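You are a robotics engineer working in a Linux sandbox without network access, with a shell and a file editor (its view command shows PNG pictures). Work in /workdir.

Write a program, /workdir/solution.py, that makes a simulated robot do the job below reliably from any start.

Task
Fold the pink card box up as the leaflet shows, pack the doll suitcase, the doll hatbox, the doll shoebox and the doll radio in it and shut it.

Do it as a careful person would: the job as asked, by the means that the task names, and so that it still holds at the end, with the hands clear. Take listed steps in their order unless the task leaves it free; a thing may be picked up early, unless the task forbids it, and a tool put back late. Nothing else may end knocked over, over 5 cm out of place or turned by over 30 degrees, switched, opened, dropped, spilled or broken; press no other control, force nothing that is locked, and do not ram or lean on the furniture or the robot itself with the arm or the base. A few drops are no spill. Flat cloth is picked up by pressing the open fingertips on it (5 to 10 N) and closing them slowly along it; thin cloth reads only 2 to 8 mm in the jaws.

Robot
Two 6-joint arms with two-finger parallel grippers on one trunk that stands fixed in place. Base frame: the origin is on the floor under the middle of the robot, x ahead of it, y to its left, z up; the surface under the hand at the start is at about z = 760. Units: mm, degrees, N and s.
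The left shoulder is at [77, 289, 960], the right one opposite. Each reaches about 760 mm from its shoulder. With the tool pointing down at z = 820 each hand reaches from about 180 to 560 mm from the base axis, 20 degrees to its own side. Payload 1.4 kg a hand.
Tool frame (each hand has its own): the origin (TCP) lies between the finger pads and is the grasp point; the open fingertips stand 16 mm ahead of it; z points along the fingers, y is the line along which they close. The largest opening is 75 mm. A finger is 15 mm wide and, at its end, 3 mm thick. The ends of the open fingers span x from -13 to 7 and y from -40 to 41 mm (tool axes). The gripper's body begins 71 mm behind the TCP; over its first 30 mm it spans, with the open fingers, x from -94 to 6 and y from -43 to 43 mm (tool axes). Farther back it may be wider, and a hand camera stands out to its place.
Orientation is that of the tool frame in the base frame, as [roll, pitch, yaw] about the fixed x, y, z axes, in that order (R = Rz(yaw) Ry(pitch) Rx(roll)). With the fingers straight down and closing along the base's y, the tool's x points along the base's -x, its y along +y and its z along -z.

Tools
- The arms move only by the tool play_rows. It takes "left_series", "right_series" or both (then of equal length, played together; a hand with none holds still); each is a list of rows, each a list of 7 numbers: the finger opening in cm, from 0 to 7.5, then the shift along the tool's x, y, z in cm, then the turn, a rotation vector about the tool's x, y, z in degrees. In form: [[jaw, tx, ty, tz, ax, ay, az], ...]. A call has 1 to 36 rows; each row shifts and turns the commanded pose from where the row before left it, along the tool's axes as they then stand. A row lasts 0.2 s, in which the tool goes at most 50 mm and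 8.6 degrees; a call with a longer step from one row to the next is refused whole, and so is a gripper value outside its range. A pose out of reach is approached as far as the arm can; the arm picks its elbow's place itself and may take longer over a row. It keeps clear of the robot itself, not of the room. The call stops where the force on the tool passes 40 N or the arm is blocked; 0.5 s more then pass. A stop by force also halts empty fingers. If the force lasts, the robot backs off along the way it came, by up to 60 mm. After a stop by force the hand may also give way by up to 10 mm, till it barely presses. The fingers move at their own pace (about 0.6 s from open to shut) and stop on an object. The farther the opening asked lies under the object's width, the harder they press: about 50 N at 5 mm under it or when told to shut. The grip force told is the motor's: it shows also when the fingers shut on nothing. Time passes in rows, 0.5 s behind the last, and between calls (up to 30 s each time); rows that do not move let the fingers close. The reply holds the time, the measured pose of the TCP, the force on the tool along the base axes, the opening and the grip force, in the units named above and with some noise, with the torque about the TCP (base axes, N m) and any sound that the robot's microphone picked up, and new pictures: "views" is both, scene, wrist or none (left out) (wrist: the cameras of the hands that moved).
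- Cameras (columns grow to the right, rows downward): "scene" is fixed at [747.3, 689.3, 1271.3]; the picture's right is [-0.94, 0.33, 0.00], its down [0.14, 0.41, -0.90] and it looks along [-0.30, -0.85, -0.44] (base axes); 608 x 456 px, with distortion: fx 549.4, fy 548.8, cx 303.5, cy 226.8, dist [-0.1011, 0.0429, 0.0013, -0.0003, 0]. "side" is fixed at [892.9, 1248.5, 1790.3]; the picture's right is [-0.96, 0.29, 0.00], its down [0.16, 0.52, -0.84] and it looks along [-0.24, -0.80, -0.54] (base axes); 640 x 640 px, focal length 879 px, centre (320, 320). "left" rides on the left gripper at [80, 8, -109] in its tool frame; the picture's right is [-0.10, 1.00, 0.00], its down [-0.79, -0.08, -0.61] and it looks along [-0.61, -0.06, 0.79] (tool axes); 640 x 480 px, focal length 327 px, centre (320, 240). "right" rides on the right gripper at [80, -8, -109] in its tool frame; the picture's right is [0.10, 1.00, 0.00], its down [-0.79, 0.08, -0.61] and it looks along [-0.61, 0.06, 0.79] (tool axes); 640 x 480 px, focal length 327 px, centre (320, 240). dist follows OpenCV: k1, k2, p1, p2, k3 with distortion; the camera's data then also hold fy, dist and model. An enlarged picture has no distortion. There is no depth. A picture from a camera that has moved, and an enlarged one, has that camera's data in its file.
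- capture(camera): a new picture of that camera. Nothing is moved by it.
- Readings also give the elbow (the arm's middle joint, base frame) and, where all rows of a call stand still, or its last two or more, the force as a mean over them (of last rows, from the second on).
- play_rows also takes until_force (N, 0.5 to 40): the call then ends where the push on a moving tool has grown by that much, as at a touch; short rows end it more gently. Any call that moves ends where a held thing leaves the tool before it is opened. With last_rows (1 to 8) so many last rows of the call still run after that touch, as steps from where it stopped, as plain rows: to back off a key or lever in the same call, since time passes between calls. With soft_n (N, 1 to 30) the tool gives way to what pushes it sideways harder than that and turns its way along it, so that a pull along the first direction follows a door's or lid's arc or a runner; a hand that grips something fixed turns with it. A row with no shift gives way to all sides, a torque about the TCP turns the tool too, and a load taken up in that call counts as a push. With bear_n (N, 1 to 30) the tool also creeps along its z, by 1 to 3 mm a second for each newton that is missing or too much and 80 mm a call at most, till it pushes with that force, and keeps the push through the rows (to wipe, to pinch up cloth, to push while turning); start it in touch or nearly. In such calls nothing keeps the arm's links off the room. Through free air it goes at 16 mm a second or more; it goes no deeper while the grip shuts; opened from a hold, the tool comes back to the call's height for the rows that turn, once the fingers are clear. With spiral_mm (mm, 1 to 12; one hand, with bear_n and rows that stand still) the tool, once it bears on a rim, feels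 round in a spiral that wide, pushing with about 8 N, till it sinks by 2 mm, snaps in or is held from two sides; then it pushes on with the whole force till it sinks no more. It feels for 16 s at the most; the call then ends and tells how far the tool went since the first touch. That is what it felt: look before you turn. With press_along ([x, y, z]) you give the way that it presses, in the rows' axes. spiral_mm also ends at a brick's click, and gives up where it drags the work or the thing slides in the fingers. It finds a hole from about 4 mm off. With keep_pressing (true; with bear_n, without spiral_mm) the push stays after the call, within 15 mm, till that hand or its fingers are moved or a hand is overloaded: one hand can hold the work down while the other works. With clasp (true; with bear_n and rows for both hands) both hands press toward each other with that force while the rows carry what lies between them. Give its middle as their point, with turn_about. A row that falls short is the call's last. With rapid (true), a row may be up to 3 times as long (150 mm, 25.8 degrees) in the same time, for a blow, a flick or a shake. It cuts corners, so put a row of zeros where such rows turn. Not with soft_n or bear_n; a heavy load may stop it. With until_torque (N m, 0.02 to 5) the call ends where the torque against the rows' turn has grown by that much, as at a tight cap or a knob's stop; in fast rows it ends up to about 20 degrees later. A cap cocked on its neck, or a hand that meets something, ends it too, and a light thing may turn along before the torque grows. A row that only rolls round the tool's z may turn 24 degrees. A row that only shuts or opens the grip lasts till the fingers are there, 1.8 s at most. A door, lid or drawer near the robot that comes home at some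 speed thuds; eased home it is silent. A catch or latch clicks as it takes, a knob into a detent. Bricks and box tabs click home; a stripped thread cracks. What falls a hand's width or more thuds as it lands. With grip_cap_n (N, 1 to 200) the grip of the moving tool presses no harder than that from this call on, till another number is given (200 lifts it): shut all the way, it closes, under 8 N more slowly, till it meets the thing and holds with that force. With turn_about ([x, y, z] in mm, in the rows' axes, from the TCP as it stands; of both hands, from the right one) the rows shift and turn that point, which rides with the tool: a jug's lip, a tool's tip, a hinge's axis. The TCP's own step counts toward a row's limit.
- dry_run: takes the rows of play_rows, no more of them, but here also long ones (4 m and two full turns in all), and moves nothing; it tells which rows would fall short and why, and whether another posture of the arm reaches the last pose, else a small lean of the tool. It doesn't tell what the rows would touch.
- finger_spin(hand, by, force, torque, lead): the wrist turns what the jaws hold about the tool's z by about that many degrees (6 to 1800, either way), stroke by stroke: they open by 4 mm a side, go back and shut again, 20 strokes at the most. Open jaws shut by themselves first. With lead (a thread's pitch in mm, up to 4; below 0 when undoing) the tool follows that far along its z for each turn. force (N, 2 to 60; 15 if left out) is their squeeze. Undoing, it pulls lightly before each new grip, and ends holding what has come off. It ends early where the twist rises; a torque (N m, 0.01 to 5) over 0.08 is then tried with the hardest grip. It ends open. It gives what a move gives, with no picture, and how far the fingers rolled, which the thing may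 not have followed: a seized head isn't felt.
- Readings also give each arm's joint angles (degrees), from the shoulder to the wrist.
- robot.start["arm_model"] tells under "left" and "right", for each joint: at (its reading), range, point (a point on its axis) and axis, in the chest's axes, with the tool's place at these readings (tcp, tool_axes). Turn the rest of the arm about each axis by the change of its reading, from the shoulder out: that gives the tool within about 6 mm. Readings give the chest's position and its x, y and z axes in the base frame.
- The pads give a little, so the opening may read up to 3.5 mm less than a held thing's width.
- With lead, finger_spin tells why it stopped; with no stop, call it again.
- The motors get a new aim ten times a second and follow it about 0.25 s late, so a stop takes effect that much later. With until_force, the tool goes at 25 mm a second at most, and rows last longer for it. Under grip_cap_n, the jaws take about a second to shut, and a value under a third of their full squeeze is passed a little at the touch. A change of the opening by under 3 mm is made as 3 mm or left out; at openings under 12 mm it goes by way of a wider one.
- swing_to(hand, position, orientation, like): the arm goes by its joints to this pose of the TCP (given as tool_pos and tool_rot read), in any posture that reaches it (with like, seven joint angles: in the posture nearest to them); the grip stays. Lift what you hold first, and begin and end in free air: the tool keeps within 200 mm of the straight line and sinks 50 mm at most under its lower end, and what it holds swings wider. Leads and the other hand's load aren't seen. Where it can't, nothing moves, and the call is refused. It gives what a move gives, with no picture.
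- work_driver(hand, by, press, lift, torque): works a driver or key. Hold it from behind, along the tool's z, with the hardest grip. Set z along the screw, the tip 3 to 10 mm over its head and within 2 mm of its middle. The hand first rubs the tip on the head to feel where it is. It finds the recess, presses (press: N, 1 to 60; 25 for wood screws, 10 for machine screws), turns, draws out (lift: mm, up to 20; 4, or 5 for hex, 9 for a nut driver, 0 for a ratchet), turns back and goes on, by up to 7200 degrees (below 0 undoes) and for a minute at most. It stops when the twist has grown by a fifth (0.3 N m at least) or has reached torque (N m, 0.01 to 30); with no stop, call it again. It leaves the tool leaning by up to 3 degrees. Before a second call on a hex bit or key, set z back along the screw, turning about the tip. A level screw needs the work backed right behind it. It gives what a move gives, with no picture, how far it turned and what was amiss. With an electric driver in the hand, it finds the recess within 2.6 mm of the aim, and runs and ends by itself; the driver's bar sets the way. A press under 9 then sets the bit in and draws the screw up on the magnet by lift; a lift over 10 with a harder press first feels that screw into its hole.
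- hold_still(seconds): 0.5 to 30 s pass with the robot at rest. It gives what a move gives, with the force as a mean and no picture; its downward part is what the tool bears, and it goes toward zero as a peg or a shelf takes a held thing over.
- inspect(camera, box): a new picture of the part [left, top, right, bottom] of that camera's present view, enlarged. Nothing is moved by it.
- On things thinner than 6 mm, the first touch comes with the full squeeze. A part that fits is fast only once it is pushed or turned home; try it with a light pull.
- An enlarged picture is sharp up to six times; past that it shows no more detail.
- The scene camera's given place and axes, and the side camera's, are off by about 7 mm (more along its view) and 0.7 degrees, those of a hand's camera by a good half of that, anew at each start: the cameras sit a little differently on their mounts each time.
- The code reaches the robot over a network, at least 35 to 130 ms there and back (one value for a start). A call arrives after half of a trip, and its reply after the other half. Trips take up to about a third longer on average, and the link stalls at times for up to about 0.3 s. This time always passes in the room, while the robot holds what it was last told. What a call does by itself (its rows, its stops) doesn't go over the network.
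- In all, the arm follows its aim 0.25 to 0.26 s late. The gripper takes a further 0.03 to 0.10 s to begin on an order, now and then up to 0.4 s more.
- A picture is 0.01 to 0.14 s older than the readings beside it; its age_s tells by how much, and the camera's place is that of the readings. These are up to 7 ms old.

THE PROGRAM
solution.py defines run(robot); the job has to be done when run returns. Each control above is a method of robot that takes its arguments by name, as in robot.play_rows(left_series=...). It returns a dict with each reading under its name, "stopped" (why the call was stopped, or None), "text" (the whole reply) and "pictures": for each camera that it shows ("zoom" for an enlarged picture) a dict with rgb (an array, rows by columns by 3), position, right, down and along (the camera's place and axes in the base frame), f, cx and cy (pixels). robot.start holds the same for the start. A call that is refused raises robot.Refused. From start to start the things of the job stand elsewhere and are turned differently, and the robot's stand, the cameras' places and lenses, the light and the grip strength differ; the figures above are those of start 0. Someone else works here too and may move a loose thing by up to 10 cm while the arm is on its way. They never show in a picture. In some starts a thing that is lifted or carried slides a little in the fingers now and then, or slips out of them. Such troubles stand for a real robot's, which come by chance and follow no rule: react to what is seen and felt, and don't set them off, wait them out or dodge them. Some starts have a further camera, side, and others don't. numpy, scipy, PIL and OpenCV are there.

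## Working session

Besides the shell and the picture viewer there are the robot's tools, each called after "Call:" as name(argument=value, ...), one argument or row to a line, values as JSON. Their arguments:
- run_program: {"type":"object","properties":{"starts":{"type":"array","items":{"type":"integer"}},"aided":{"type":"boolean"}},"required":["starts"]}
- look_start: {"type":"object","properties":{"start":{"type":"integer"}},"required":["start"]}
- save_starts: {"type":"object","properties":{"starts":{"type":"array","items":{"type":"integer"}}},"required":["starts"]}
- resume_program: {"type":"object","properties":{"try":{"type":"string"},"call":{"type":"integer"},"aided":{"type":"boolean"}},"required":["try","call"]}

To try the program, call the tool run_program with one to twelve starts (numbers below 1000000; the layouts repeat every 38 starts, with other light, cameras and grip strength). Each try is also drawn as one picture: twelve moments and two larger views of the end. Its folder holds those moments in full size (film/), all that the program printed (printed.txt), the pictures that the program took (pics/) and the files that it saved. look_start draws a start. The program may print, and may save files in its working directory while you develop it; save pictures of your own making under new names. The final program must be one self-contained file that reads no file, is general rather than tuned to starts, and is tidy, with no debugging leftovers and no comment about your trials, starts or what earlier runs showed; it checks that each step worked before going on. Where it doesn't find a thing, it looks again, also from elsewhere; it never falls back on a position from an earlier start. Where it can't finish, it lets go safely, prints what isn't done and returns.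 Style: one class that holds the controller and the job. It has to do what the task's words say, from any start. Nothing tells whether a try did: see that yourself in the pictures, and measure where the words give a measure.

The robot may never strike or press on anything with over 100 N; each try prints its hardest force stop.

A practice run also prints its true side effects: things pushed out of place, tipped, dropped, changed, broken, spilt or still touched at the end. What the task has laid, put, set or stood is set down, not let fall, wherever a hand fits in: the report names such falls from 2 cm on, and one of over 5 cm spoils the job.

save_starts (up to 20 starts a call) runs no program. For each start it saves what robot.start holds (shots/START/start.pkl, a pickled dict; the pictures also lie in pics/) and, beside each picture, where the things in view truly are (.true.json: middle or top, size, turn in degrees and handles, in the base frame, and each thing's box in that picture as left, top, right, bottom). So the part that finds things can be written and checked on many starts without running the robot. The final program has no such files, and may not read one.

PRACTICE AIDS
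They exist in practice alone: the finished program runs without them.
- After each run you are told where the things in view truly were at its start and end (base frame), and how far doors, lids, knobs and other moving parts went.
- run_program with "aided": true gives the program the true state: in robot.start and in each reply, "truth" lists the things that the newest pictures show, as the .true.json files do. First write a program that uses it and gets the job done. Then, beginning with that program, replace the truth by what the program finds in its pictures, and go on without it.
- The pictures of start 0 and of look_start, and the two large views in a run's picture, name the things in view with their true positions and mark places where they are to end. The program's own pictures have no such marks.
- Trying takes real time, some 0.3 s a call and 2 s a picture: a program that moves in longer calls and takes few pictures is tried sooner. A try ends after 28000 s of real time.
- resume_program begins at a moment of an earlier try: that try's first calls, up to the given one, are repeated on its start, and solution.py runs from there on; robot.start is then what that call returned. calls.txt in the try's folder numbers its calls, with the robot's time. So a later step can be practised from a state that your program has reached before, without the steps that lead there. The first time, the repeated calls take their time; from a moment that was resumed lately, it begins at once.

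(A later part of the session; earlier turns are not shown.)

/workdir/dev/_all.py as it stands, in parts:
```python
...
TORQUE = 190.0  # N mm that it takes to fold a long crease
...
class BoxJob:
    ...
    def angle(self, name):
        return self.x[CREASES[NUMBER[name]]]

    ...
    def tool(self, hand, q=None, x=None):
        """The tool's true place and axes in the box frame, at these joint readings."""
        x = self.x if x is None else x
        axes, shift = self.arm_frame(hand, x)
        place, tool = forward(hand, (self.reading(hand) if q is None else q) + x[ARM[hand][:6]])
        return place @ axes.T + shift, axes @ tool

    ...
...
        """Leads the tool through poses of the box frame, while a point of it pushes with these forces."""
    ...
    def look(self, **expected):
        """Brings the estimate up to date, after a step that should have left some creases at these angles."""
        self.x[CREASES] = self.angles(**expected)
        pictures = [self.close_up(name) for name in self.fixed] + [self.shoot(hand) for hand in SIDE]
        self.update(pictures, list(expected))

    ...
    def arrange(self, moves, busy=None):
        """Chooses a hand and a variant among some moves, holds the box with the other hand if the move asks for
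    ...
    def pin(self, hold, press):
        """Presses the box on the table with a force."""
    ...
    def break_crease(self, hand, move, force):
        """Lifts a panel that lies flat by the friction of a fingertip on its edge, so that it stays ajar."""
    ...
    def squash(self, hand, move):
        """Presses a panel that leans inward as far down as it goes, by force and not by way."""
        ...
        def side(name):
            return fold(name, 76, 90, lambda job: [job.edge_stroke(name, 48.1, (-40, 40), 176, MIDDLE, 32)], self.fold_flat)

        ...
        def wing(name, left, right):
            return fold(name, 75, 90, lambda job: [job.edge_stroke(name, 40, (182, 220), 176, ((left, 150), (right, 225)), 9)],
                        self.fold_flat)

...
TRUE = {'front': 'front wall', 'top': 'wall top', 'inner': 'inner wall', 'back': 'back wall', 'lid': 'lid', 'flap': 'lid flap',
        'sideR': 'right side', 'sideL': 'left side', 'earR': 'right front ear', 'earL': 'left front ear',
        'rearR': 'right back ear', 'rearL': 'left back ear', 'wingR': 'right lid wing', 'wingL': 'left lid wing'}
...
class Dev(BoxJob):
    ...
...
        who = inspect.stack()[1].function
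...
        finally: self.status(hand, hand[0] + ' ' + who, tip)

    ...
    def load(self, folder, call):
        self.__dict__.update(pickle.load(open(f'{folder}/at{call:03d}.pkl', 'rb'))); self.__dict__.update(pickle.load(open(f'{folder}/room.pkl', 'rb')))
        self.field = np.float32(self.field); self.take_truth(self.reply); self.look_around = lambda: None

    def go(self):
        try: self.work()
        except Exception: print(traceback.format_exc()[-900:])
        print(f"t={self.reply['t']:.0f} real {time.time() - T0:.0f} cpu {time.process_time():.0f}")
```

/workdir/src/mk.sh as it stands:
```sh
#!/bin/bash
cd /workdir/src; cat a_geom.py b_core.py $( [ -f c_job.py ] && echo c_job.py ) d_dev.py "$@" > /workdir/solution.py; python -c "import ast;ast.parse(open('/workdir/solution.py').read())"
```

```bash
cd /workdir/src; sed -n 400,696p b_core.py; cat d_dev.py
```

```text
        expected = J @ self.P @ J.T + spread ** 2 * np.eye(len(misses))
        if misses @ np.linalg.solve(expected, misses) > 12 + 2 * len(misses):
            return False
        gain = self.P @ J.T @ np.linalg.inv(expected)
        self.x, self.P = self.x - gain @ misses, self.P - gain @ expected @ gain.T
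        return True

    def forget(self, which, spread):
        self.P[which], self.P[:, which] = 0, 0
        self.P[which, which] = np.square(spread)

    def doubt(self, which, spread):
        self.P[which, which] += np.square(spread)

    # ------------------------------------------------------------ keeping clear

    def card_gaps(self, centres, radii, frames, skip):
        """The least distance of balls from the table and from each panel."""
        gaps = {'table': (centres[..., 2] - radii).min(-1)}
        columns, radii = np.moveaxis(centres, -1, 0).astype(np.float32, 'C'), np.float32(radii)
        for k, name in enumerate(NAMES):
            if name not in skip:
                corners = PANELS[name][3] @ frames[0][k][:, :2].T + frames[1][k]
                middle, half = np.float32([(corners.max(0) + corners.min(0)) / 2, np.ptp(corners, axis=0) / 2 + 3])
                beyond = reduce(np.maximum, [abs(columns[i] - middle[i]) - half[i] for i in range(3)]) - radii
                near = beyond < 20
                beyond[near] = panel_gap(frames, name, centres[near]) - np.broadcast_to(radii, near.shape)[near]
                gaps[name] = beyond.min(-1)
        return gaps

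    def item_gap(self, name, points):
        """About how far points of the base frame are from an item."""
        pose, size = self.items[name], np.array(ITEMS[name][0])
        x, y, z = np.moveaxis(abs((points - [*pose[:2], TABLE + pose[3] + size[2] / 2]) @ about(Z, pose[2])), -1, 0)
        beside = np.hypot(x, y) - size[0] / 2 if name == 'hatbox' else np.maximum(x - size[0] / 2, y - size[1] / 2)
        return np.maximum(beside, z - size[2] / 2)

    def room_gaps(self, points):
        """Distance of points of the base frame from the things around and the items that are still to be packed."""
        loose = [self.item_gap(name, points).clip(0) for name in self.items if not self.packed(name)]
        return reduce(np.minimum, loose, self.field[cells(points)])

    def gaps(self, hand, q, opening, frames=None, skip=(), other=None):
        """The arm's least distance from the table, the card, the things around and the other arm."""
        centres, radii = self.arm_balls(hand, q, opening)
        fingers, radii = radii == 0, radii + LOOSE
        gaps = self.card_gaps(centres, radii, frames or panel_frames(self.angles()), skip)
        axes, origin = self.box_frame()
        world = centres @ axes.T + origin
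        around = self.field[cells(world)] - radii
        gaps['room'] = around[..., ~fingers if 'low things' in skip else slice(None)].min(-1)
        low = world[..., 2] - radii < TABLE + 60
        for name in self.items.keys() - set(skip):
            gaps[name] = np.full(low.shape, 35.)
            gaps[name][low] = self.item_gap(name, world[low]) - np.broadcast_to(radii, low.shape)[low]
            gaps[name] = gaps[name].min(-1)
        if 'arm' not in skip:
            other = (self.reading(OTHER[hand]), self.jaw[OTHER[hand]]) if other is None else other
            gaps['arm'] = self.apart(hand, q, opening, *other)
        return gaps

    def apart(self, hand, q, opening, other_q, other_opening):
        """The least distance between the arms."""
        (mine, radii), (theirs, _) = self.arm_balls(hand, q, opening), self.arm_balls(OTHER[hand], other_q, other_opening)
        big = (radii > 0) | (np.arange(len(radii)) % 9 == 0)
        mine, theirs, radii = np.float32(mine[..., big, :]), np.float32(theirs[..., big, :]), np.float32(radii + LOOSE)[big]
        squares = (mine ** 2).sum(-1)[..., None] + (theirs ** 2).sum(-1)[..., None, :] - 2 * mine @ np.swapaxes(theirs, -1, -2)
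        return (np.sqrt(np.maximum(squares, 0)) - radii[:, None] - radii).min((-1, -2))

    def beam_gap(self, hand, q):
        """The arm's least distance from the robot's beam."""
        centres, radii = self.arm_balls(hand, q, 0)
        centres = in_room(self.x[None, BOX], centres)[0]
        return (np.linalg.norm(centres - np.clip(centres, *BEAM), axis=-1) - radii).min(-1)

    def clearance(self, hand, q, opening, **options):
        return np.min(list(self.gaps(hand, q, opening, **options).values()), 0)

    def way_between(self, hand, start, end, opening, margin, other, tries):
        """Joint readings of a free way from start to end, through as few stops as can be found."""
        def free(a, b):
            q = np.linspace(a, b, int(abs(b - a).max() / 2.5) + 2)
            ease = np.minimum(abs(q - start).max(1) / 2 + ends[0], abs(q - end).max(1) / 2 + ends[1])
            return (self.clearance(hand, q, opening, other=other) >= np.minimum(margin, ease)).all()

        ends = self.clearance(hand, np.array([start, end]), opening, other=other) - 1
        if self.apart(hand, end, opening, *other) < 3:
            return None
        if free(start, end):
            return [end]
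        trees = [[[start]], [[end]]]
        for count in range(tries):
            tree, facing = trees[count % 2], trees[1 - count % 2]
            branch = tree[self.random.integers(len(tree))]
            stop = branch[-1] + self.random.random() * .5 * (facing[0][0] - branch[-1]) + \
                self.random.random() * (self.random.normal(size=6) * [10, 8, 12, 20, 20, 30] - [0, 15, 0, 0, 0, 0])
            stop = np.clip(stop, LIMITS[:, 0] + 6, LIMITS[:, 1] - 6)
            if inverse(hand, *forward(hand, stop))[1] < 3 or abs(inverse(hand, *forward(hand, stop))[0] - stop).max() > .1 \
                    or not free(branch[-1], stop):
                continue
            tree.append(branch + [stop])
            for rest in sorted(facing, key=lambda b: len(b) * 30 + abs(b[-1] - stop).max())[:3]:
                if free(stop, rest[-1]):
                    way = tree[-1] + rest[::-1]
                    return (way[::-1] if count % 2 else way)[1:]
        return None

    # ------------------------------------------------------------ moving

    def rows(self, hand, goals, jaws, extra=None):
        """Rows that lead the joints through these readings, with an allowance for their friction."""
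        rows, last, (old_place, old_axes) = [], self.goal[hand], self.aim[hand]
        for i, (goal, jaw) in enumerate(zip(goals, jaws)):
            order = goal + self.drag[hand] * np.clip((goal - last) / .06, -1, 1) + (0 if extra is None else extra[i])
            place, axes = forward(hand, np.clip(order, *(LIMITS + [1, -1]).T))
            swing = turn_of(old_axes.T @ axes)
            count = int(max(np.linalg.norm(place - old_place) / 48, np.linalg.norm(swing) / 8.4)) + 1
            for j in range(count):
                shift = (old_axes @ turn(swing * j / count)).T @ (place - old_place) / count
                rows.append([float(v) for v in (np.clip(jaw, 0, 75) / 10, *shift / 10, *swing / count)])
            last, old_place, old_axes = goal, place, axes
        return rows

    def play(self, hand, goals, jaw=None, extra=None):
        """Moves a hand as far as its rows are in reach."""
        goals = np.reshape(goals, (-1, 6))
        jaws = np.broadcast_to(self.jaw[hand] if jaw is None else jaw, len(goals))
        rows = self.rows(hand, goals, jaws, extra)
        for part in (rows[i:i + 36] for i in range(0, len(rows), 36)):
            short = re.search(r'fall short: rows? (\d+).*', self.robot.dry_run(**{hand + '_series': part})['text'])
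            part = part[:int(short[1]) - 1] if short else part
            if part and not self.send(hand, part):
                raise Stopped(f"the {hand} arm was stopped: {self.reply['stopped']}")
            if short:
                self.stay(hand)
                raise Stopped(f'the {hand} arm would {short[0]}')
        self.goal[hand] = goals[-1]

    def send(self, hand, rows, **options):
        """Plays rows and tells whether they ran to their end. After a stop, both hands rest where they have got to."""
        self.reply = self.robot.play_rows(**{hand + '_series': rows}, **options)
        self.clicks += self.reply['text'].count('click')
        for row in np.array(rows):
            place, axes = self.aim[hand]
            self.aim[hand], self.jaw[hand] = (place + 10 * axes @ row[1:4], axes @ turn(row[4:])), 10 * row[0]
        for hand in SIDE if self.reply['stopped'] else ():
            self.stay(hand)
            self.aim[hand] = forward(hand, self.reading(hand))
        return not self.reply['stopped']

    def stay(self, hand):
        """Takes the pose that a hand has got to as its goal, with no push, and gives its place."""
        self.goal[hand], self.force[hand] = self.reading(hand), 0 * Z
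        return self.tool(hand)[0]

    def clamp(self, hand, jaw, force=200):
        """Moves the fingers alone, and gives the opening that they come to."""
        for _ in range(3):
            if self.send(hand, [[float(jaw) / 10, 0, 0, 0, 0, 0, 0]] * 2, grip_cap_n=force):
                break
        return self.opening(hand)

    def travel(self, hand, way, jaw):
        """Takes a hand through free air, by way of these joint readings."""
        stops = [self.reading(hand), *way]
        goals = []
        for a, b in zip(stops[:-1], stops[1:]):
            places, axes = forward(hand, np.linspace(a, b, 9))
            length = np.linalg.norm(np.diff(places, axis=0), axis=1).max() * 8
            swing = np.linalg.norm(turn_of(np.swapaxes(axes[:-1], 1, 2) @ axes[1:]), axis=1).max() * 8
            count = int(max(length / 34, swing / 6)) + 2
            share = np.linspace(0, 1, count + 1)[1:, None]
            goals += list(a + (b - a) * (share - .1 * sin(360 * share)))
        self.play(hand, goals, jaw)

    def push(self, hand, q, force, tip=(0, 0, 15)):
        """What to add to joint readings so that a point of the tool pushes with a force (box frame)."""
        place, axes = forward(hand, q)
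        lever = jacobian(hand, q, (place + axes @ np.array(tip, float))[..., None, :])
        return np.degrees(apply(lever, np.asarray(force, float) @ self.arm_frame(hand)[0]) / STIFFNESS)

    def follow(self, hand, places, axes=None, jaws=None, forces=0., tip=(0, 0, 15), step=4):
        """Leads the tool through poses of the box frame, while a point of it pushes with these forces."""
        places = np.reshape(places, (-1, 3))
        last = (*self.tool(hand, self.goal[hand]), self.jaw[hand], self.force[hand])
        keys = zip(places, np.broadcast_to(last[1] if axes is None else axes, (len(places), 3, 3)),
                   np.broadcast_to(last[2] if jaws is None else jaws, len(places)), np.broadcast_to(forces, places.shape))
        path = []
        for key in keys:
            swing = turn_of(key[1] @ last[1].T)
            length = max(np.linalg.norm(key[0] - last[0]), 1.5 * np.linalg.norm(swing), abs(key[2] - last[2]) / 2)
            for u in np.linspace(0, 1, int(max(length / step, np.linalg.norm(key[3] - last[3]) / 4)) + 2)[1:]:
                path.append([turn(u * swing) @ last[1] if i == 1 else last[i] + u * (key[i] - last[i]) for i in range(4)])
            last = key
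        places, axes, jaws, forces = map(np.array, zip(*path))
        goals = self.joints(hand, places, axes)[0]
        extra = self.push(hand, goals, forces, tip)
        self.play(hand, goals, jaws, extra * GIVE / np.maximum(shift_by(hand, goals, extra), GIVE)[:, None])
        self.force[hand] = forces[-1]

    def leans(self, most=60, count=6000):
        """Random tool axes that lean from straight down by no more than so much."""
        lean, bearing = most * np.sqrt(self.random.random(count)), self.random.uniform(0, 360, count)
        return turn(np.c_[cos(bearing), sin(bearing), 0 * lean] * lean[:, None]) @ \
            about(Z, self.random.uniform(0, 360, count)) @ DOWN

    # ------------------------------------------------------------ looking around

    def lookouts(self, hand, low, high, steep, count=60000):
        """Random joint readings with the fingers between two corners (box frame) and the camera looking down at
        least so steeply; and the camera's axes and place at each."""
        axes = self.leans(70, count)
        places = self.random.uniform(low, high, (count, 3))
        q, room = self.joints(hand, places, axes)
        eyes, axes = places + axes @ MOUNT[hand][1], axes @ MOUNT[hand][0]
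        good = (room > 7) & (axes[:, 2, 2] < -sin(steep)) & (q[:, 1] > -40)
        return q[good], axes[good], eyes[good]

    @staticmethod
    def in_sight(axes, eyes, points):
        """For each of a hand camera's poses, which points lie in the part of its picture that the hand leaves free."""
        x, y, z = np.moveaxis((points - eyes[:, None]) @ axes, -1, 0)
        return (abs(x) < .9 * z) & (y > -.68 * z) & (y < .12 * z)

    def survey(self, count):
        """Takes pictures of the table with the fixed cameras, and with each hand from high above it."""
        pictures = []
        ground = np.array([(x, y, z) for x in range(-450, 451, 50) for y in range(-300, 451, 50) for z in (0, 150)], float)
        worth = np.exp(-(ground[:, :2] ** 2).sum(1) / 450 ** 2) * (in_room(self.x[None, BOX], ground)[0, :, 0] > 150)
        for hand in ('right', 'left'):
            self.bring({OTHER[hand]: (PARK, 75)})
            q, axes, eyes = (part[:800] for part in self.lookouts(hand, (-450, -450, 335), (450, 450, 390), 45))
            sight = self.in_sight(axes, eyes, ground) * (self.clearance(hand, q, 75) > 12)[:, None]
            fresh = np.minimum(.2 + 2 * self.in_sight(axes, eyes, card_points(self.shape())).mean(1), 1)
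            for _ in range(count):
                best = (sight @ worth * fresh * np.exp(-np.linalg.norm(q - self.reading(hand), axis=1) / 250)).argmax()
                worth *= 1 - .25 * sight[best]
                fresh *= 1 - np.exp(-((eyes - eyes[best]) ** 2).sum(1) / 90 ** 2)
                self.bring({hand: (q[best], 75)})
                pictures.append(self.shoot(hand))
        self.bring({'left': (PARK, 75)})
        return [self.shoot(name) for name in self.fixed] + pictures

    def calibrate(self, hand, count=4):
        """Looks at the blank from several sides and from near by, so that the estimate learns the arm's errors."""
        q, axes, eyes = self.lookouts(hand, (-170, -140, 70), (170, 140, 150), 35)
        q = q[self.in_sight(axes, eyes, card_points(self.shape())[::5]).mean(1) > .45][:200]
        q = q[self.clearance(hand, q, 75) > 35]
        apart = np.full(len(q), 1e3) - np.linalg.norm(q - self.reading(hand), axis=1)
        for _ in range(min(count, len(q))):
            best = apart.argmax()
            apart = np.minimum(apart, np.linalg.norm((q - q[best]) * [2, 1.5, 1, 1, 1.5, .6], axis=1))
            self.bring({hand: (q[best], 75)}, margin=25)
            self.study(self.shoot(hand), tries=3)

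    def look_around(self):
        """Finds the blank, the items and what stands around them, and learns the errors of arms and cameras."""
        first = [self.develop(name, picture) for name, picture in self.reply['pictures'].items()]
        self.fixed = {picture['name']: picture for picture in first if picture['name'] in FIXED}
        self.x[BOX] = self.find_box(first)[0][0]
        for hand in SIDE:
            self.travel(hand, [np.r_[self.reading(hand)[0], PARK[1:]]], 75)
        for count in (7, 9):
            pictures = self.survey(count)
            poses, area = self.find_box(pictures)
            if area < 1e5:
                continue
            for hand in SIDE:
                self.study_fingers(hand, pictures)
            self.settle(poses, pictures)
            if self.find_items(ITEMS, pictures):
                break
        else:
            raise GivenUp("the blank or an item isn't to be seen")
        self.map_room(pictures)
        for hand in SIDE:
            self.calibrate(hand)
            self.bring({hand: (PARK, 75)})

    def card_shown(self, picture):
        marks = self.edge_marks(picture, self.x, 10, self.arm_mask(picture, self.x))
        return len(marks['sought']) if marks else 0

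    def close_up(self, name):
        """An enlarged picture of the box from a fixed camera."""
        picture = self.fixed[name]
        axes, eye = self.camera(picture, self.x)
        pixels, size = project(picture, (card_points(self.shape()) - eye) @ axes), np.array(picture['rgb'].shape[1::-1])
        half = np.minimum(max((np.ptp(pixels, axis=0) / 2 + 35) / [4, 3]) * np.array([4, 3]), size / 2)
        middle = np.clip((pixels.min(0) + pixels.max(0)) / 2, half, size - half)
        return self.shoot(name, [*middle - half, *middle + half])

    def look(self, **expected):
        """Brings the estimate up to date, after a step that should have left some creases at these angles."""
        self.x[CREASES] = self.angles(**expected)
        pictures = [self.close_up(name) for name in self.fixed] + [self.shoot(hand) for hand in SIDE]
        self.update(pictures, list(expected))


import pickle, time, os, inspect, traceback
np.set_printoptions(precision=1, suppress=True, linewidth=220)
TRUE = {'front': 'front wall', 'top': 'wall top', 'inner': 'inner wall', 'back': 'back wall', 'lid': 'lid', 'flap': 'lid flap',
        'sideR': 'right side', 'sideL': 'left side', 'earR': 'right front ear', 'earL': 'left front ear',
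        'rearR': 'right back ear', 'rearL': 'left back ear', 'wingR': 'right lid wing', 'wingL': 'left lid wing'}
T0 = time.time()


def slim(p):
    return {k: (cv2.imencode('.png', v)[1] if k == 'rgb' else v) for k, v in p.items() if k != 'image'}


class Spy:
    def __init__(self, robot, job):
        self.robot, self.job, self.start = robot, job, robot.start

    def __getattr__(self, name):
        def call(**k):
            r = getattr(self.robot, name)(**k); j = self.job
            j.calls += 1
            if name != 'dry_run': j.take_truth(r)
            if name == 'play_rows':
                ex = [l for l in r['text'].split('\n') if l and not l.startswith(('t:', 'left_', 'right_', 'chest', 'stops so far')) and 'joints allow' not in l]
                if ex: j.say('   !!', j.calls, [e[:130] for e in ex], loud=False)
            return r
        return call


class Dev(BoxJob):
    cheat, record, quiet = True, True, True

    def __init__(self, robot):
        self.tr, self.calls, self.looks, self.shown = {}, 0, 0, {}
        super().__init__(Spy(robot, self))
        self.take_truth(robot.start)

    def say(self, *a, loud=False):
        with open('log.txt', 'a') as f: print(*a, file=f)
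        if loud or not self.quiet: print(*a)

    def trace(self, *a):
        self.say('     ', *a)

    def take_truth(self, reply):
        self.fresh = {t['name'].replace('pink card box', '').strip(): t for t in reply.get('truth', [])}
        self.tr.update(self.fresh)

    def ta(self):
        out = []
        for n, m in TRUE.items():
            if m in self.tr and abs(self.tr[m]['now'] - self.shown.get(n, 0)) > .9:
                self.shown[n] = self.tr[m]['now']; out.append(f"{n}={self.shown[n]:.0f}")
        if '' in self.tr and abs(self.tb() - self.shown.get('box', 0)).max() > 1.5:
            self.shown['box'] = self.tb(); out.append(f'box {self.tb()}')
        return ' '.join(out)

    def tb(self):
        t = self.tr['']; return np.array([*t['centre'][:2], t['yaw']])

    def true_angles(self):
        return np.array([self.tr[TRUE[n]]['now'] if TRUE.get(n) in self.tr else self.angle(n) for n in NAMES])

    def status(self, hand, tag='', tip=(0, 0, 15)):
        p, R = self.tool(hand); g, G = self.tool(hand, self.goal[hand])
        F = self.box_frame()[0].T @ np.array(self.reply[hand + '_contact_force'])
        self.say(f'{self.calls:3d} {tag} tip', p + R @ tip, 'err', p + R @ tip - g - G @ tip, 'F', F, 'w', self.opening(hand), self.ta(), f"t={self.reply['t']:.0f}/{time.time() - T0:.0f}")

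    def follow(self, hand, places, axes=None, jaws=None, forces=0., tip=(0, 0, 15), step=4):
        who = inspect.stack()[1].function
        try: super().follow(hand, places, axes, jaws, forces, tip, step)
        finally: self.status(hand, hand[0] + ' ' + who, tip)

    def choose(self, moves, busy=None):
        t = time.time(); r = super().choose(moves, busy); h, m, q, hold = r
        if inspect.stack()[1].function != 'can':
            self.say('   chose', h, 'q', q[1], f'lean {acos(-m.axes[1][2, 2]):.0f}', 'at', m.places[1], 'hold', hold and (hold.places[1], round(acos(-hold.axes[1][2, 2]))), f'{time.time() - t:.0f}s')
        return r

    def update(self, pictures, names):
        self.looks += 1
        if self.record:
            pickle.dump(dict(x=self.x, P=self.P, names=names, pics=[slim(p) for p in pictures], true=self.true_angles(), tb=self.tb() if '' in self.tr else None, white=self.white,
                             who=[f.function for f in inspect.stack()[2:4]], calls=self.calls), open(f'look{self.looks:03d}.pkl', 'wb'))
        if not self.cheat:
            return super().update(pictures, names)
        if not hasattr(self, 'tb0'): self.tb0 = self.x[BOX] - self.tb()
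        off = (self.x[BOX] - self.tb() - self.tb0 + 180) % 360 - 180
        if abs(off).max() > 4: self.x[BOX] -= off
        self.x[CREASES] = self.true_angles(); self.forget(CREASES, .5); self.doubt(BOX, [1, 1, .4])
        for p in pictures: self.study(p)
        self.say(f'   look {self.looks} box off', (self.x[BOX] - self.tb() - self.tb0 + 180) % 360 - 180, self.ta())
        self.x[CREASES] = self.true_angles()

    def fit_item(self, name, views, pose, reach=45):
        ok = super().fit_item(name, views, pose, reach); t = self.tr.get('doll ' + name)
        if t and name in self.items and self.table is not None:
            self.say('   item', name, ok, self.items[name], 'off', self.items[name][:2] - t['centre'][:2], round((self.items[name][2] - t['yaw'] + 90) % 180 - 90), 'z', t['centre'][2], 'tilt', t.get('tilt'))
            if self.record and len(views) == 1: pickle.dump(dict(x=self.x, P=self.P, pics=[slim(views[0].picture)], white=self.white, name=name, pose=pose, t=t, items=self.items), open(f'spot{self.calls:03d}.pkl', 'wb'))
        return ok

    def settle(self, poses, pictures):
        if self.record: pickle.dump(dict(x=self.x, P=self.P, poses=poses, pics=[slim(p) for p in pictures], white=self.white, tb=self.tb() if '' in self.tr else None), open('survey.pkl', 'wb'))
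        super().settle(poses, pictures)
        if '' in self.tr: self.say('   settled off', (self.x[BOX] - self.tb() + 180) % 360 - 180)

    def slide(self, poses):
        self.say('   slide from', self.x[BOX], 'to', poses[-1], 'in', len(poses)); super().slide(poses)

    def advance(self, groups):
        self.save(f'at{self.calls:03d}.pkl')
        self.say(f'ADVANCE call {self.calls}', [s.name for s in groups[0]])
        try: super().advance(groups)
        except Trouble as e: self.say('TROUBLE', e); raise

    def save(self, name):
        if not self.record: return
        keep = {k: getattr(self, k) for k in ('x', 'P', 'aim', 'goal', 'jaw', 'items', 'calls', 'tr', 'force', 'hold', 'tb0', 'white', 'clicks', 'looks', 'fallen') if hasattr(self, k)}
        pickle.dump(keep, open(name, 'wb'))
        if not os.path.exists('room.pkl'):
            pickle.dump(dict(field=np.float16(self.field), table=self.table, fixed={n: slim(p) | dict(rgb=p['rgb']) for n, p in self.fixed.items()}), open('room.pkl', 'wb'))

    def load(self, folder, call):
        self.__dict__.update(pickle.load(open(f'{folder}/at{call:03d}.pkl', 'rb'))); self.__dict__.update(pickle.load(open(f'{folder}/room.pkl', 'rb')))
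        self.field = np.float32(self.field); self.take_truth(self.reply); self.look_around = lambda: None

    def go(self):
        try: self.work()
        except Exception: print(traceback.format_exc()[-900:])
        print(f"t={self.reply['t']:.0f} real {time.time() - T0:.0f} cpu {time.process_time():.0f}")
```

```bash
cd /workdir; ls runs/070_start34 | head -50; grep -n "ADVANCE" runs/070_start34/log.txt; awk '/ADVANCE call 775/,0' runs/070_start34/log.txt | cut -c1-210 | head -40
```

```text
at594.pkl
at624.pkl
at657.pkl
at688.pkl
at717.pkl
at746.pkl
at775.pkl
at859.pkl
at889.pkl
at905.pkl
at914.pkl
at923.pkl
at932.pkl
at941.pkl
at950.pkl
at959.pkl
calls.txt
film
film.png
log.txt
look045.pkl
look046.pkl
look047.pkl
look048.pkl
look049.pkl
look050.pkl
look051.pkl
look052.pkl
look053.pkl
look054.pkl
look055.pkl
look056.pkl
look057.pkl
look058.pkl
look059.pkl
look060.pkl
look061.pkl
look062.pkl
look063.pkl
look064.pkl
pics
printed.txt
room.pkl
solution.py
spot633.pkl
spot636.pkl
spot653.pkl
spot662.pkl
spot665.pkl
spot688.pkl
1:ADVANCE call 594 ['back']
13:ADVANCE call 624 ['suitcase', 'hatbox', 'shoebox', 'radio']
34:ADVANCE call 657 ['suitcase', 'hatbox', 'shoebox', 'radio']
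51:ADVANCE call 688 ['hatbox', 'shoebox', 'radio']
66:ADVANCE call 717 ['shoebox', 'radio']
81:ADVANCE call 746 ['radio']
96:ADVANCE call 775 ['lid']
151:ADVANCE call 859 ['wingL', 'flap']
163:ADVANCE call 889 ['wingL', 'flap']
177:ADVANCE call 905 ['wingL', 'flap']
188:ADVANCE call 914 ['wingL', 'flap']
199:ADVANCE call 923 ['wingL', 'flap']
210:ADVANCE call 932 ['wingL', 'flap']
221:ADVANCE call 941 ['wingL', 'flap']
232:ADVANCE call 950 ['wingL', 'flap']
243:ADVANCE call 959 ['wingL', 'flap']
ADVANCE call 775 ['lid']
      STEP lid
   chose right q [ 3.8 34.9 98.3 52.  69.7 31.6] lean 21 at [ -1.8 261.1  77.2] hold (array([ 13.1, -78.1,  62.9]), 51) 0s
   look 52 box off [ 1.1 -1.1 -0.6] 
785 l pin tip [ 10.6 -68.8  47.2] err [ 1.5 -1.2 -2.8] F [ 0.9 -2.  13.5] w 0.0  t=1113/874
787 r shut_lid tip [  4.2 255.1  67.5] err [1.1 3.6 3.1] F [ 0.6 -0.7  1.1] w 0.0  t=1114/877
791 r shut_lid tip [  0.6  12.4 116. ] err [-2.4 -2.9 32.7] F [ 0.9  5.5 16.1] w 0.0 front=91 back=91 lid=41 t=1128/909
793 l shut_lid tip [   7.4 -118.4   74.1] err [-1.7 -0.8 -1.9] F [ 1.2  1.  -0.6] w 0.0 front=90 rearL=97 wingL=73 t=1131/917
   chose left q [ 13.1  -2.7 139.7  27.   75.5  87.6] lean 18 at [  -1.  -102.5  101.3] hold None 0s
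   look 53 box off [ 1.1 -1.  -0.6] lid=43 rearR=103 rearL=103 wingL=60
801 l shut_lid tip [  1.  -92.9  85. ] err [ 0.5 -0.1 -2.6] F [-0.  -0.6  0.7] w 0.0 lid=45 wingL=55 t=1137/933
803 l shut_lid tip [ -4.  -73.   91.4] err [-4.5  7.8  3.8] F [ 0.4 -1.5  0.6] w 0.0 lid=48 wingL=49 t=1139/936
805 r shut_lid tip [ -0.8   6.2 102.8] err [-3.9 -9.1 19.4] F [1.7 1.5 5.5] w 0.0 lid=51 wingL=43 t=1140/938
807 l lead tip [ -4.9 -73.   92.3] err [-5.4  7.8  4.7] F [-0.   1.3 -0.2] w 0.0 wingL=41 t=1141/942
      miss [ 5.4 -7.8 -4.7]
809 l lead tip [  1.4 -80.1  87.8] err [-3.4  7.   4. ] F [-0.7  1.3  0.3] w 0.0 lid=52 rearL=102 wingL=40 t=1142/945
      miss [-0.9 -0.7 -0.2]
811 l shut_lid tip [  1.3 -74.8  75.6] err [-2.8  7.4  1.6] F [ 0.7 -1.   1.1] w 0.0 rearL=101 t=1144/948
813 r shut_lid tip [-0.8  7.5 99. ] err [-3.9 -7.8 15.7] F [-0.   0.8  4.5] w 0.0 wingL=39 t=1144/950
815 l lead tip [  1.  -75.5  75.7] err [-3.1  6.7  1.6] F [ 2.  -0.2 -0.5] w 0.0 rearL=99 t=1146/953
      miss [-0.5  0.1  2.3]
817 l shut_lid tip [  0.7 -65.3  68.8] err [-3.   9.4  3.3] F [ 0.1 -1.6  2.1] w 0.0 lid=53 flap=54 t=1147/956
819 r shut_lid tip [-0.4  6.7 97.6] err [-3.5 -8.  15.3] F [-0.4  2.7  5.6] w 0.0 rearL=98 t=1148/958
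821 l lead tip [  0.5 -66.1  68.3] err [-3.2  8.6  2.8] F [-0.2 -1.4 -0.6] w 0.0 wingL=38 t=1149/960
      miss [ 0.  -1.9 -0.7]
823 l shut_lid tip [  1.1 -60.5  56.4] err [-2.6  6.1  1.5] F [-0.8 -3.6 -0.1] w 0.0 flap=72 rearL=96 t=1150/964
825 r shut_lid tip [-0.4  5.6 96.9] err [-3.5 -8.1 16.6] F [2.7 5.2 7. ] w 0.0 lid=54 flap=71 wingL=36 t=1152/966
827 l lead tip [  1.3 -61.7  56. ] err [-2.4  4.9  1.1] F [-0.9 -3.1 -1.4] w 0.0  t=1153/968
      miss [-0.8  3.3  1.6]
829 l lead tip [  1.8 -62.   54.8] err [-1.3  1.9 -1.4] F [ 2.8 -7.3 -1.6] w 0.0  t=1154/971
      miss [-1.3  3.7  2.8]
831 l lead tip [  2.1 -62.2  54.4] err [ 0.1 -1.2 -4. ] F [-1.2 -5.8 -3.8] w 0.0 flap=73 rearL=95 t=1155/973
      miss [-1.6  3.9  3.2]
833 l shut_lid tip [  1.8 -61.4  54.9] err [ 1.  -3.5 -4.1] F [ 1.9 -8.1 -2.8] w 0.0  t=1156/976
835 r lead tip [-0.5  5.6 95.1] err [-3.6 -5.  22.2] F [ 1.7  5.1 13.3] w 0.0 lid=55 flap=72 wingL=35 t=1157/979
      miss [  0.   -8.4 -14.4]
837 r lead tip [-0.2  3.7 93.2] err [-3.3 -0.2 28.3] F [ 2.1  9.2 15.1] w 0.0 lid=57 flap=68 wingL=32 t=1159/982
      miss [  0.   -7.1 -12.2]
839 r lead tip [-0.1  2.9 92.4] err [-3.2  4.6 35.4] F [ 3.9 11.6 18.3] w 0.0 flap=67 t=1160/985
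      miss [  0.   -6.5 -11.1]
```

```bash
cd /workdir; cat > dev/ang.py <<'EOF'
import pickle,glob,sys,numpy as np
np.set_printoptions(precision=1, suppress=True, linewidth=220)
N='base front top inner back lid flap sideR earR rearR wingR sideL earL rearL wingL'.split()
print(N)
for f in sys.argv[1:]:
    d=pickle.load(open(f,'rb')); print(f[-26:], d['who'][0], d['true'])
EOF
python dev/ang.py runs/070_start34/look05[23].pkl runs/069_start34/look04[0-4].pkl; for s in 0 3 25 33 34; do python dev/ang.py $(ls runs/064_start$s/look*.pkl | tail -1) | tail -1; done; awk '/ADVANCE call 564/,0' runs/069_start34/log.txt | cut -c1-170 | head -24
```

```text
['base', 'front', 'top', 'inner', 'back', 'lid', 'flap', 'sideR', 'earR', 'rearR', 'wingR', 'sideL', 'earL', 'rearL', 'wingL']
ns/070_start34/look052.pkl confirm [ 0.  89.5 80.3 98.7 28.7 -0.2 52.5 90.  89.6 92.1 87.6 91.2 89.6 93.3 76.7]
ns/070_start34/look053.pkl shut_lid [  0.   89.5  80.4  98.7  91.   43.2  52.7  90.   89.6 102.8  87.6  91.2  89.8 103.4  60.5]
ns/069_start34/look040.pkl confirm [ 0.  89.5 80.3 98.7 -0.   0.   0.1 90.  89.6 92.2 87.7 91.2 89.6 93.3 83.4]
ns/069_start34/look041.pkl fold_flat [ 0.  89.5 80.3 98.7 -0.1  0.1 47.6 90.  89.6 92.2 87.7 91.2 89.6 93.3 83.4]
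ns/069_start34/look042.pkl fold_flat [ 0.  89.5 80.3 98.7 -0.   0.1 52.5 90.  89.6 92.2 87.7 91.2 89.6 93.3 83.4]
ns/069_start34/look043.pkl confirm [ 0.  89.5 80.3 98.7 -0.   0.  52.5 90.  89.6 92.2 87.7 91.2 89.6 93.3 83.4]
ns/069_start34/look044.pkl fold_flat [ 0.  89.5 80.3 98.7 -0.   0.  52.5 90.  89.6 92.2 87.7 91.2 89.6 93.3 76.6]
uns/064_start0/look023.pkl work [  0.    0.1  -0.1  -0.    0.   -0.   -0.   84.3 -42.2 -42.5   0.    1.7  -0.1   0.8  -0. ]
uns/064_start3/look013.pkl fold_flat [  0.    0.   -0.   -0.    0.   -0.   -0.2  86.  -41.  -41.    0.    8.8   0.    0.    0. ]
ns/064_start25/look035.pkl work [ 0.  89.5 81.3 97.7 -0.   0.   0.4 91.5 89.6 94.   0.1 91.  89.6 94.1  0.1]
ns/064_start33/look037.pkl work [ 0.  89.5 80.9 98.1 -0.   0.   0.1 90.  89.6 91.8  0.1 90.4 89.6 93.   0.1]
ns/064_start34/look033.pkl seat_tabs [ 0.  12.8 45.7 52.4  0.  -0.  -0.  90.5 88.7 92.3  0.  90.5 88.7 93.5  0. ]
ADVANCE call 564 ['wingL']
      STEP wingL
   chose right q [15.9 61.5 60.2 65.2 82.9 90.5] lean 9 at [-108.6  197.4   18.7] hold (array([ 21.6, 189.2,  19.2]), 40) 1s
566 l unpin tip [ 18.  135.8  33.7] err [-1.3 -2.  -1.3] F [-0.1 -0.7 -1.4] w 0.0  t=844/672
   look 43 box off [ 0.7 -1.1 -0.1] 
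580 l pin tip [ 20.3 177.1  -8.5] err [  3.2 -13.4 -10.5] F [ 4.   2.5 25.5] w 0.0  t=868/702
582 l pin tip [ 22.4 178.8  -6.5] err [  5.3 -11.8  -8.5] F [-0.7  0.4 19.8] w 0.0  t=870/705
584 r fold_flat tip [-127.7  204.2    4.6] err [-0.5  4.   4.7] F [-0.3  0.6  0.9] w 59.8  t=872/708
586 r fold_flat tip [-41.3 206.9  11.7] err [ 42.7   6.6 -15.2] F [-0.8  0.3 -1. ] w 30.2 wingL=100 t=877/720
588 r squash tip [-39.4 212.5   3.9] err [27.2  5.6 -2.9] F [-0.7 -0.1  8.6] w 30.0 wingL=96 t=879/725
590 r fold_flat tip [-128.2  205.5   59.9] err [ 0.5  5.3 -0.1] F [ 0.4 -0.5 -0.9] w 30.2 wingL=77 t=884/734
   look 44 box off [ 0.5 -1.5 -0.1] 
ADVANCE call 594 ['wingL']
      STEP wingL
      STEP wingL
      STEP wingL
596 l unpin tip [ 15.7 189.9  32.9] err [-1.1 -0.3 -2.1] F [ 0.2 -0.1 -1. ] w 0.0  t=889/746
   slide from [337.3  52.4 554.7] to [ 308.3 -181.3  654.7] in 10
   chose left q [ 34.4  47.8  79.8  49.   87.3 -38.8] lean 1 at [-95.8  -3.6  33. ] hold None 0s
   look 45 box off [ 0.7 -1.3 -0.1] 
610 l take tip [-97.7  -4.8  19.8] err [-1.5 -1.2  1.8] F [0.3 0.2 1. ] w 36.0  t=913/778
615 l slide tip [106.  123.9  18.7] err [-1.7 -0.6  0.7] F [ 1.6 -3.6  0. ] w 2.0 box [ 309. -178.  -66.] t=924/805
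618 l let_go tip [-96.7  -1.8  60.9] err [-1.4  1.8 -2.1] F [-0.  -0.3 -1.1] w 36.0  t=928/809
   look 46 box off [ 3.4 -1.6  0.2] 
```

```bash
cd /workdir; for d in runs/069_start34 runs/064_start25 runs/064_start34 runs/064_start0; do echo $d; grep -h "squash" $d/log.txt | cut -c1-150 | head -24; done; grep -h -B1 -A1 "wingL=8" runs/069_start34/log.txt | cut -c1-150 | head
```

```text
runs/069_start34
432 r squash tip [-72.6 212.8  14.2] err [ 3.5  3.1 -7.8] F [-4.4 -0.4  3.3] w 31.0 wingL=143 t=710/408
434 r squash tip [-72.1 212.8  12.5] err [-1.9  0.1 -3.2] F [-4.  -1.6  4.2] w 30.8 wingL=149 t=712/411
436 r squash tip [-70.8 212.9  10.1] err [-1.6  0.  -4. ] F [-3.5 -1.6  5.4] w 30.5 wingL=157 t=712/413
438 r squash tip [-69.7 212.9   7.9] err [-1.8 -0.  -3.4] F [-1.7 -0.6  6. ] w 30.8 wingL=164 t=714/415
440 r squash tip [-69.4 212.9   6. ] err [-2.4  0.  -2.7] F [-4.7 -0.6  8.4] w 30.5 wingL=172 t=714/417
442 r squash tip [-69.8 212.9   5.9] err [-3.3 -0.  -0.6] F [-3.7 -0.6 10.9] w 30.5  t=715/419
486 r squash tip [ 64.3 217.2  22.4] err [-10.4   0.7   1.4] F [ 2.5 -1.6  3.1] w 30.5 wingR=144 t=767/520
488 r squash tip [ 61.8 216.9  17. ] err [-9.5 -0.3 -0.2] F [ 0.3 -3.1  1.9] w 30.5 wingR=154 t=769/523
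490 r squash tip [ 60.4 216.6  13.2] err [-8.5 -0.3 -0.1] F [ 0.1 -0.4  4. ] w 30.2 wingR=162 t=770/526
492 r squash tip [ 59.3 216.6   9.3] err [-8.3 -0.  -1.3] F [ 1.4 -1.1  2.2] w 30.2 wingR=169 t=771/527
494 r squash tip [ 58.5 216.5   8. ] err [-8.2 -0.   0.5] F [1.5 1.2 6. ] w 30.2 wingR=172 t=772/529
496 r squash tip [ 59.2 217.1   7.2] err [-7.3  0.6  0.8] F [ 0.6 -0.7  9. ] w 30.2  t=773/531
588 r squash tip [-39.4 212.5   3.9] err [27.2  5.6 -2.9] F [-0.7 -0.1  8.6] w 30.0 wingL=96 t=879/725
640 l squash tip [-65.7 201.9   1.6] err [  3.2  -1.6 -12. ] F [-1.5 -2.2  4.4] w 30.2  t=952/852
642 l squash tip [-64.9 200.3   0.4] err [ 1.1 -1.7 -1.2] F [-4.7 -1.8  8.4] w 30.2  t=954/855
690 r squash tip [-34.6 205.2   3.2] err [31.8  2.5 -2.4] F [-0.9 -0.4  8.3] w 29.2  t=1026/984
runs/064_start25
 62 l squash tip [-72.1 -12.5  22.9] err [ 8.5 -0.3 -8.8] F [-3.5 -1.2  3.7] w 29.9 sideL=134 t=146/218
 63 l squash tip [-68.9 -13.1  18.3] err [ 2.  -0.6 -5.7] F [-4.2  1.6 12. ] w 29.9 sideL=141 earL=-12 rearL=-12 t=148/221
 64 l squash tip [-67.3 -14.   13.7] err [-0.  -0.9 -5.5] F [-2.5  1.  21.8] w 29.5 sideL=147 earL=-27 rearL=-27 t=149/224
 65 l squash tip [-64.5 -16.3   3.8] err [  0.5  -2.3 -10.8] F [-3.2  0.9 27.7] w 29.5 sideL=161 earL=-76 rearL=-76 t=150/227
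 66 l squash tip [-64.4 -16.9  -0.3] err [-1.9 -0.7 -4.2] F [-5.   0.5 29.7] w 29.7 earL=-79 rearL=-79 t=152/230
 94 r squash tip [68.8  4.5 28.2] err [-9.9  0.8 -2.4] F [ 3.  -1.4  4. ] w 30.4 sideR=135 earR=-1 rearR=-1 t=195/311
 95 r squash tip [66.   4.2 24.1] err [-5.9 -0.3 -1.1] F [ 6.  -1.8 12.2] w 30.2 sideR=142 earR=-14 rearR=-14 t=196/313
 96 r squash tip [64.2  4.4 19.7] err [-4.9  0.2 -2.1] F [ 7.3 -2.5 20.9] w 30.2 sideR=149 earR=-34 rearR=-34 t=198/315
 97 r squash tip [61.5  4.9 13.1] err [-5.3  0.5 -5.1] F [ 5.1 -1.4 26.5] w 30.2 sideR=161 earR=-79 rearR=-79 t=199/317
 98 r squash tip [62.8  3.8 10.1] err [-1.3 -1.1 -2.1] F [ 7.3 -2.3 32.7] w 30.2  t=200/319
 99 r squash tip [63.3  3.4  9.2] err [-0.2 -0.4 -0.7] F [ 5.7 -0.4 33.6] w 30.2  t=201/321
runs/064_start34
124 l squash tip [-67.4  -6.4  25.1] err [ 8.3  0.1 -3.4] F [-2.6  5.7  8.4] w 30.5 sideL=137 earL=-4 rearL=-4 t=236/342
125 l squash tip [-64.7  -6.7  20. ] err [ 5.3 -0.3 -3. ] F [-3.8  1.4 14.4] w 30.2 sideL=142 earL=-15 rearL=-15 t=238/343
126 l squash tip [-63.2  -7.1  15.1] err [ 3.8 -0.3 -3.6] F [-2.4  2.1 22.9] w 30.0 sideL=148 earL=-32 rearL=-32 t=239/345
127 l squash tip [-59.2  -9.6   3.9] err [  5.8  -2.6 -10.5] F [-2.9  2.5 29.3] w 30.2 sideL=161 earL=-79 rearL=-79 t=240/347
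128 l squash tip [-59.4 -10.9   0.6] err [ 3.  -1.3 -3.1] F [-3.7  1.3 28.7] w 30.2  t=241/349
156 r squash tip [68.7  9.8 30.2] err [-9.4  4.1  0. ] F [ 4.7 -2.9  2.6] w 30.2 sideR=135 earR=-1 rearR=-1 t=290/415
157 r squash tip [66.7 10.6 26.6] err [-6.1  0.9  0.6] F [ 6.5 -4.3 10.7] w 30.2 sideR=141 earR=-11 rearR=-11 t=291/417
158 r squash tip [62.8  9.7 22.8] err [-7.6 -1.  -0.6] F [ 6.9 -2.7 17.5] w 30.2 sideR=148 earR=-28 rearR=-28 t=292/419
159 r squash tip [61.1 10.9 15.7] err [-6.6  1.3 -4.1] F [ 7.4 -4.4 26.1] w 30.0 sideR=159 earR=-71 rearR=-64 t=293/420
160 r squash tip [61.2 11.2 15.1] err [-3.7  0.3  0.9] F [ 6.8 -4.5 31.8] w 30.0 earR=-73 t=294/422
161 r squash tip [61.3 11.7 15.1] err [-3.3  0.5  1.4] F [ 6.9 -4.3 31.7] w 30.0  t=295/423
runs/064_start0
177 r squash tip [70.5  3.4 26.4] err [-6.9  0.7 -3.4] F [ 2.6 -1.3  4.8] w 30.7 sideR=136 earR=-2 rearR=-2 t=299/447
178 r squash tip [67.7  2.9 23.3] err [-4.2 -0.5 -1.7] F [ 7.1 -2.4 14.2] w 30.7 sideR=142 earR=-13 rearR=-13 t=300/449
179 r squash tip [65.6  3.2 19.6] err [-3.7  0.3 -2.5] F [ 7.3 -1.8 20. ] w 30.7 sideR=149 earR=-33 rearR=-32 t=301/451
180 r squash tip [63.1  3.4 12.5] err [-3.9  0.2 -6.3] F [ 6.  -1.7 27.7] w 30.7 sideR=161 earR=-79 rearR=-79 t=302/453
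181 r squash tip [63.4  3.2 10.6] err [-0.7 -0.2 -1.5] F [ 8.3 -2.7 32.9] w 30.7  t=303/455
182 r squash tip [64.   2.8  9.6] err [ 0.3 -0.4 -1. ] F [ 6.2 -0.2 34.5] w 30.7  t=304/456
442 r squash tip [-69.8 212.9   5.9] err [-3.3 -0.  -0.6] F [-3.7 -0.6 10.9] w 30.5  t=715/419
444 r fold_flat tip [-132.4  206.9   61.5] err [-0.3  5.   1.7] F [-1.6  0.4 -0.4] w 30.5 wingL=83 t=721/429
   look 36 box off [ 0.4 -1.1  0.2] 
```

```bash
cd /workdir; python - <<'EOF'
import json,glob
f=glob.glob('shots/0/pics/*scene*.true.json')[0]
d=json.load(open(f))
d=d if isinstance(d,list) else d.get('things',d)
for t in d:
    if 'wing' in t['name'] or 'right side' in t['name'] or 'flap' in t['name']: print(t)
EOF
```

```text
{'name': 'pink card box right side', 'centre': [323.0, -275.0, 762.0], 'moves': 'turns', 'axis': [-0.68, 0.73, 0.0], 'pivot': [340.0, -258.0, 762.0], 'now': 0.0, 'shut_open': [90.0, 0.0], 'box': [309, 214, 377, 235]}
{'name': 'pink card box right lid wing', 'centre': [459.0, -406.0, 761.0], 'handles': [[457.0, -423.0, 761.0]], 'moves': 'turns', 'axis': [-0.68, 0.73, 0.0], 'pivot': [471.0, -391.0, 761.0], 'now': 0.0, 'shut_open': [90.0, 0.0], 'box': [241, 202, 286, 217]}
```

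```bash
cd /workdir; python - <<'EOF'
import glob,re
for f in sorted(glob.glob('runs/0[4-7]*/log.txt')):
    mx={}; out=[]
    for l in open(f):
        for n,v in re.findall(r'(side[LR]|wing[LR]|flap)=(-?\d+)',l):
            v=int(v)
            if v>mx.get(n,0): mx[n]=v
            if ('fold_flat' in l or 'look' in l) and mx.get(n,0)>140 and v<110: out.append(f'{n} {mx[n]}>{v}'); mx[n]=0
    if out: print(f.split('/')[1], out)
EOF
```

```text
059_start33 ['sideL 162>86', 'sideR 154>81', 'sideR 146>77']
060_start25 ['sideR 161>83', 'sideL 162>87']
060_start33 ['sideL 161>86', 'sideR 151>83']
060_start34 ['sideL 161>90', 'sideR 162>86']
060_start9 ['sideL 162>85']
064_start0 ['sideR 161>84']
064_start25 ['sideL 161>86', 'sideR 161>83']
064_start3 ['sideR 161>86']
064_start33 ['sideL 161>85', 'sideR 153>87']
064_start34 ['sideL 161>87', 'sideR 159>85']
069_start34 ['wingL 172>83', 'wingR 172>88']
```

```bash
cd /workdir; grep -l "wing[LR]=1[5-9]" runs/*/printed.txt runs/*/log.txt; for f in $(grep -l "wing[LR]=1[5-9]" runs/*/printed.txt | tail -3); do echo $f; grep -E "wing[LR]=" $f | cut -c1-170 | head -24; done
```

```text
runs/049_start25/printed.txt
runs/050_start25/printed.txt
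runs/069_start34/log.txt
runs/049_start25/printed.txt
191 r run tip [-128.   203.2    3.8] err [ 0.9 -0.2  0.2] F [-10.4   0.4  -2.6] w 31.1 wingL=3  t=530/94
192 r run tip [-128.2  203.7    5.6] err [0.7 0.3 0.1] F [-9.8 -0.8 -2.7] w 31.1 wingL=6  t=531/96
194 r run tip [-127.9  203.5    8.2] err [1.  0.2 0.7] F [-10.7   0.   -2.8] w 31.1 wingL=10  t=532/98
195 r run tip [-127.4  203.2   11.1] err [ 1.5 -0.1  1.6] F [-10.8  -0.4  -3. ] w 31.0 wingL=14  t=533/100
197 r run tip [-126.7  202.9   13.2] err [ 2.2 -0.5  1.7] F [-10.3  -0.4  -2.9] w 31.1 wingL=17  t=534/102
198 r run tip [-125.8  203.1   15.9] err [ 3.  -0.3  2.4] F [-10.7  -1.1  -2.8] w 31.1 wingL=21  t=535/104
199 r run tip [-123.9  202.6   20. ] err [ 5.  -0.7  4.5] F [-10.9   0.1  -1.1] w 31.1 wingL=27  t=536/105
200 r run tip [-137.4  206.1   31.2] err [-2.   2.8  1.7] F [ 1.8 -0.9 -0.4] w 30.1 wingL=8  t=537/108
202 r run tip [-139.2  204.5    1.5] err [-3.2  1.3  3. ] F [-2.9  0.   3.3] w 29.9 wingL=2  t=539/112
203 r run tip [-126.6  202.8    2.6] err [12.6 -1.7  1.2] F [-12.3   0.2  -0.2] w 31.3 wingL=7  t=541/114
205 r run tip [-125.4  202.7    7.6] err [ 1.2 -0.1  2.9] F [-14.6   1.3   0.1] w 31.5 wingL=14  t=542/118
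206 r run tip [-124.8  202.8    9.4] err [ 1.8 -0.   2.7] F [-15.4   1.6   0.6] w 31.5 wingL=17  t=543/120
208 r run tip [-124.   202.7   11.9] err [ 2.6 -0.1  3.3] F [-14.2   1.1   0.5] w 31.5 wingL=20  t=544/122
209 r run tip [-122.6  203.    16.1] err [4.  0.2 5.5] F [-12.9   0.    1.9] w 31.3 wingL=27  t=545/123
211 r run tip [-119.1  202.9   22.1] err [7.4 0.1 9.5] F [-13.7  -0.3   4.2] w 31.3 wingL=37  t=546/126
212 r run tip [-82.1 201.   40.5] err [44.4 -1.8 25.9] F [-6.4  2.7 -0.1] w 30.4 wingL=104  t=547/128
213 r run tip [-137.5  204.8   30.6] err [-2.4  1.6  1.3] F [ 2.8 -0.4 -0.8] w 30.1 wingL=48  t=549/130
runs/050_start25/printed.txt
190 r break_crease tip [-60.1 190.3  47.9] err [ 53.7 -13.3  15.8] F [-1.1 -0.2  0.8] w 59.9 wingL=8  t=533/35
194 r fold_flat tip [-75.5 203.2   5.5] err [ 2.6 -0.1  1.8] F [-3.9 -0.7  9.3] w 30.6 wingL=172  t=547/60
195 r fold_flat tip [-124.9  204.    58.3] err [-2.4  0.7 -0.9] F [-0.5  0.3 -1.6] w 30.4 wingL=93  t=552/68
203 l break_crease tip [ 59.6 208.6  23.8] err [-49.2   5.3  -6.2] F [-0.6  2.9 -1.2] w 60.5 wingR=4  t=578/106
207 l fold_flat tip [ 74.4 204.4   2.4] err [-3.7  0.2 -1.3] F [ 2.1 -1.1 11. ] w 30.1 wingR=172  t=592/130
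208 l fold_flat tip [122.3 203.9  57.3] err [-0.1 -0.3 -1.9] F [-0.6  2.9 -0.5] w 30.1 wingR=95  t=597/138
```

```bash
cd /workdir/src; cat > e23.py <<'EOF'


class Exp(Dev):
    quiet = False
    def fold_flat(self, moves, tries):
        hand, move = self.arrange(moves)
        force, tip = TORQUE / move.length, move.tips[6]
        if self.angle(move.name) < 3.5:
            self.quiet = True
            self.break_crease(hand, move, (3 + .5 * tries) * force)
            self.look(**{move.name: 8})
            self.quiet = False
        self.pin(self.hold, -22 * Z)
        self.follow(hand, move.places[1] - Z, move.axes[1], tip=tip, step=6)
        inward = force * np.interp(move.angles, [15, 45, 80, 135], [2.1, 1.8, 1.1, 1])
        upward = force * np.interp(move.angles, [0, 15, 40, 90, 135], [0, .45, .4, 0, -1.3])
        forces, rest = np.outer(upward, Z) - np.outer(inward, move.out), self.angle(move.name)
        self.follow(hand, move.places[2:11], jaws=move.jaws[2:11], forces=forces[:9], tip=tip, step=3)
        self.squash(hand, move)
        if move.name == 'wingR':
            for f in (15, 22, 30):
                self.follow(hand, self.tool(hand, self.goal[hand])[0], forces=-f * Z, tip=tip)
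                print(self.tr[TRUE[move.name]]['now'])
        clear = move.places[8] + 30 * move.out
        for p in [*move.places[:7:-1], move.places[8] + 10 * move.out, move.places[8] + 20 * move.out, clear, clear + 30 * Z]:
            self.follow(hand, p, move.axes[1], tip=tip, step=7)
        self.look(**{move.name: 90})

    def steps(self):
        return [super().steps()[5][:2]]


def run(robot):
    c = Exp(robot); c.load('/workdir/runs/069_start34', 396); c.go()
EOF
./mk.sh e23.py
```

```text
(no output)
```

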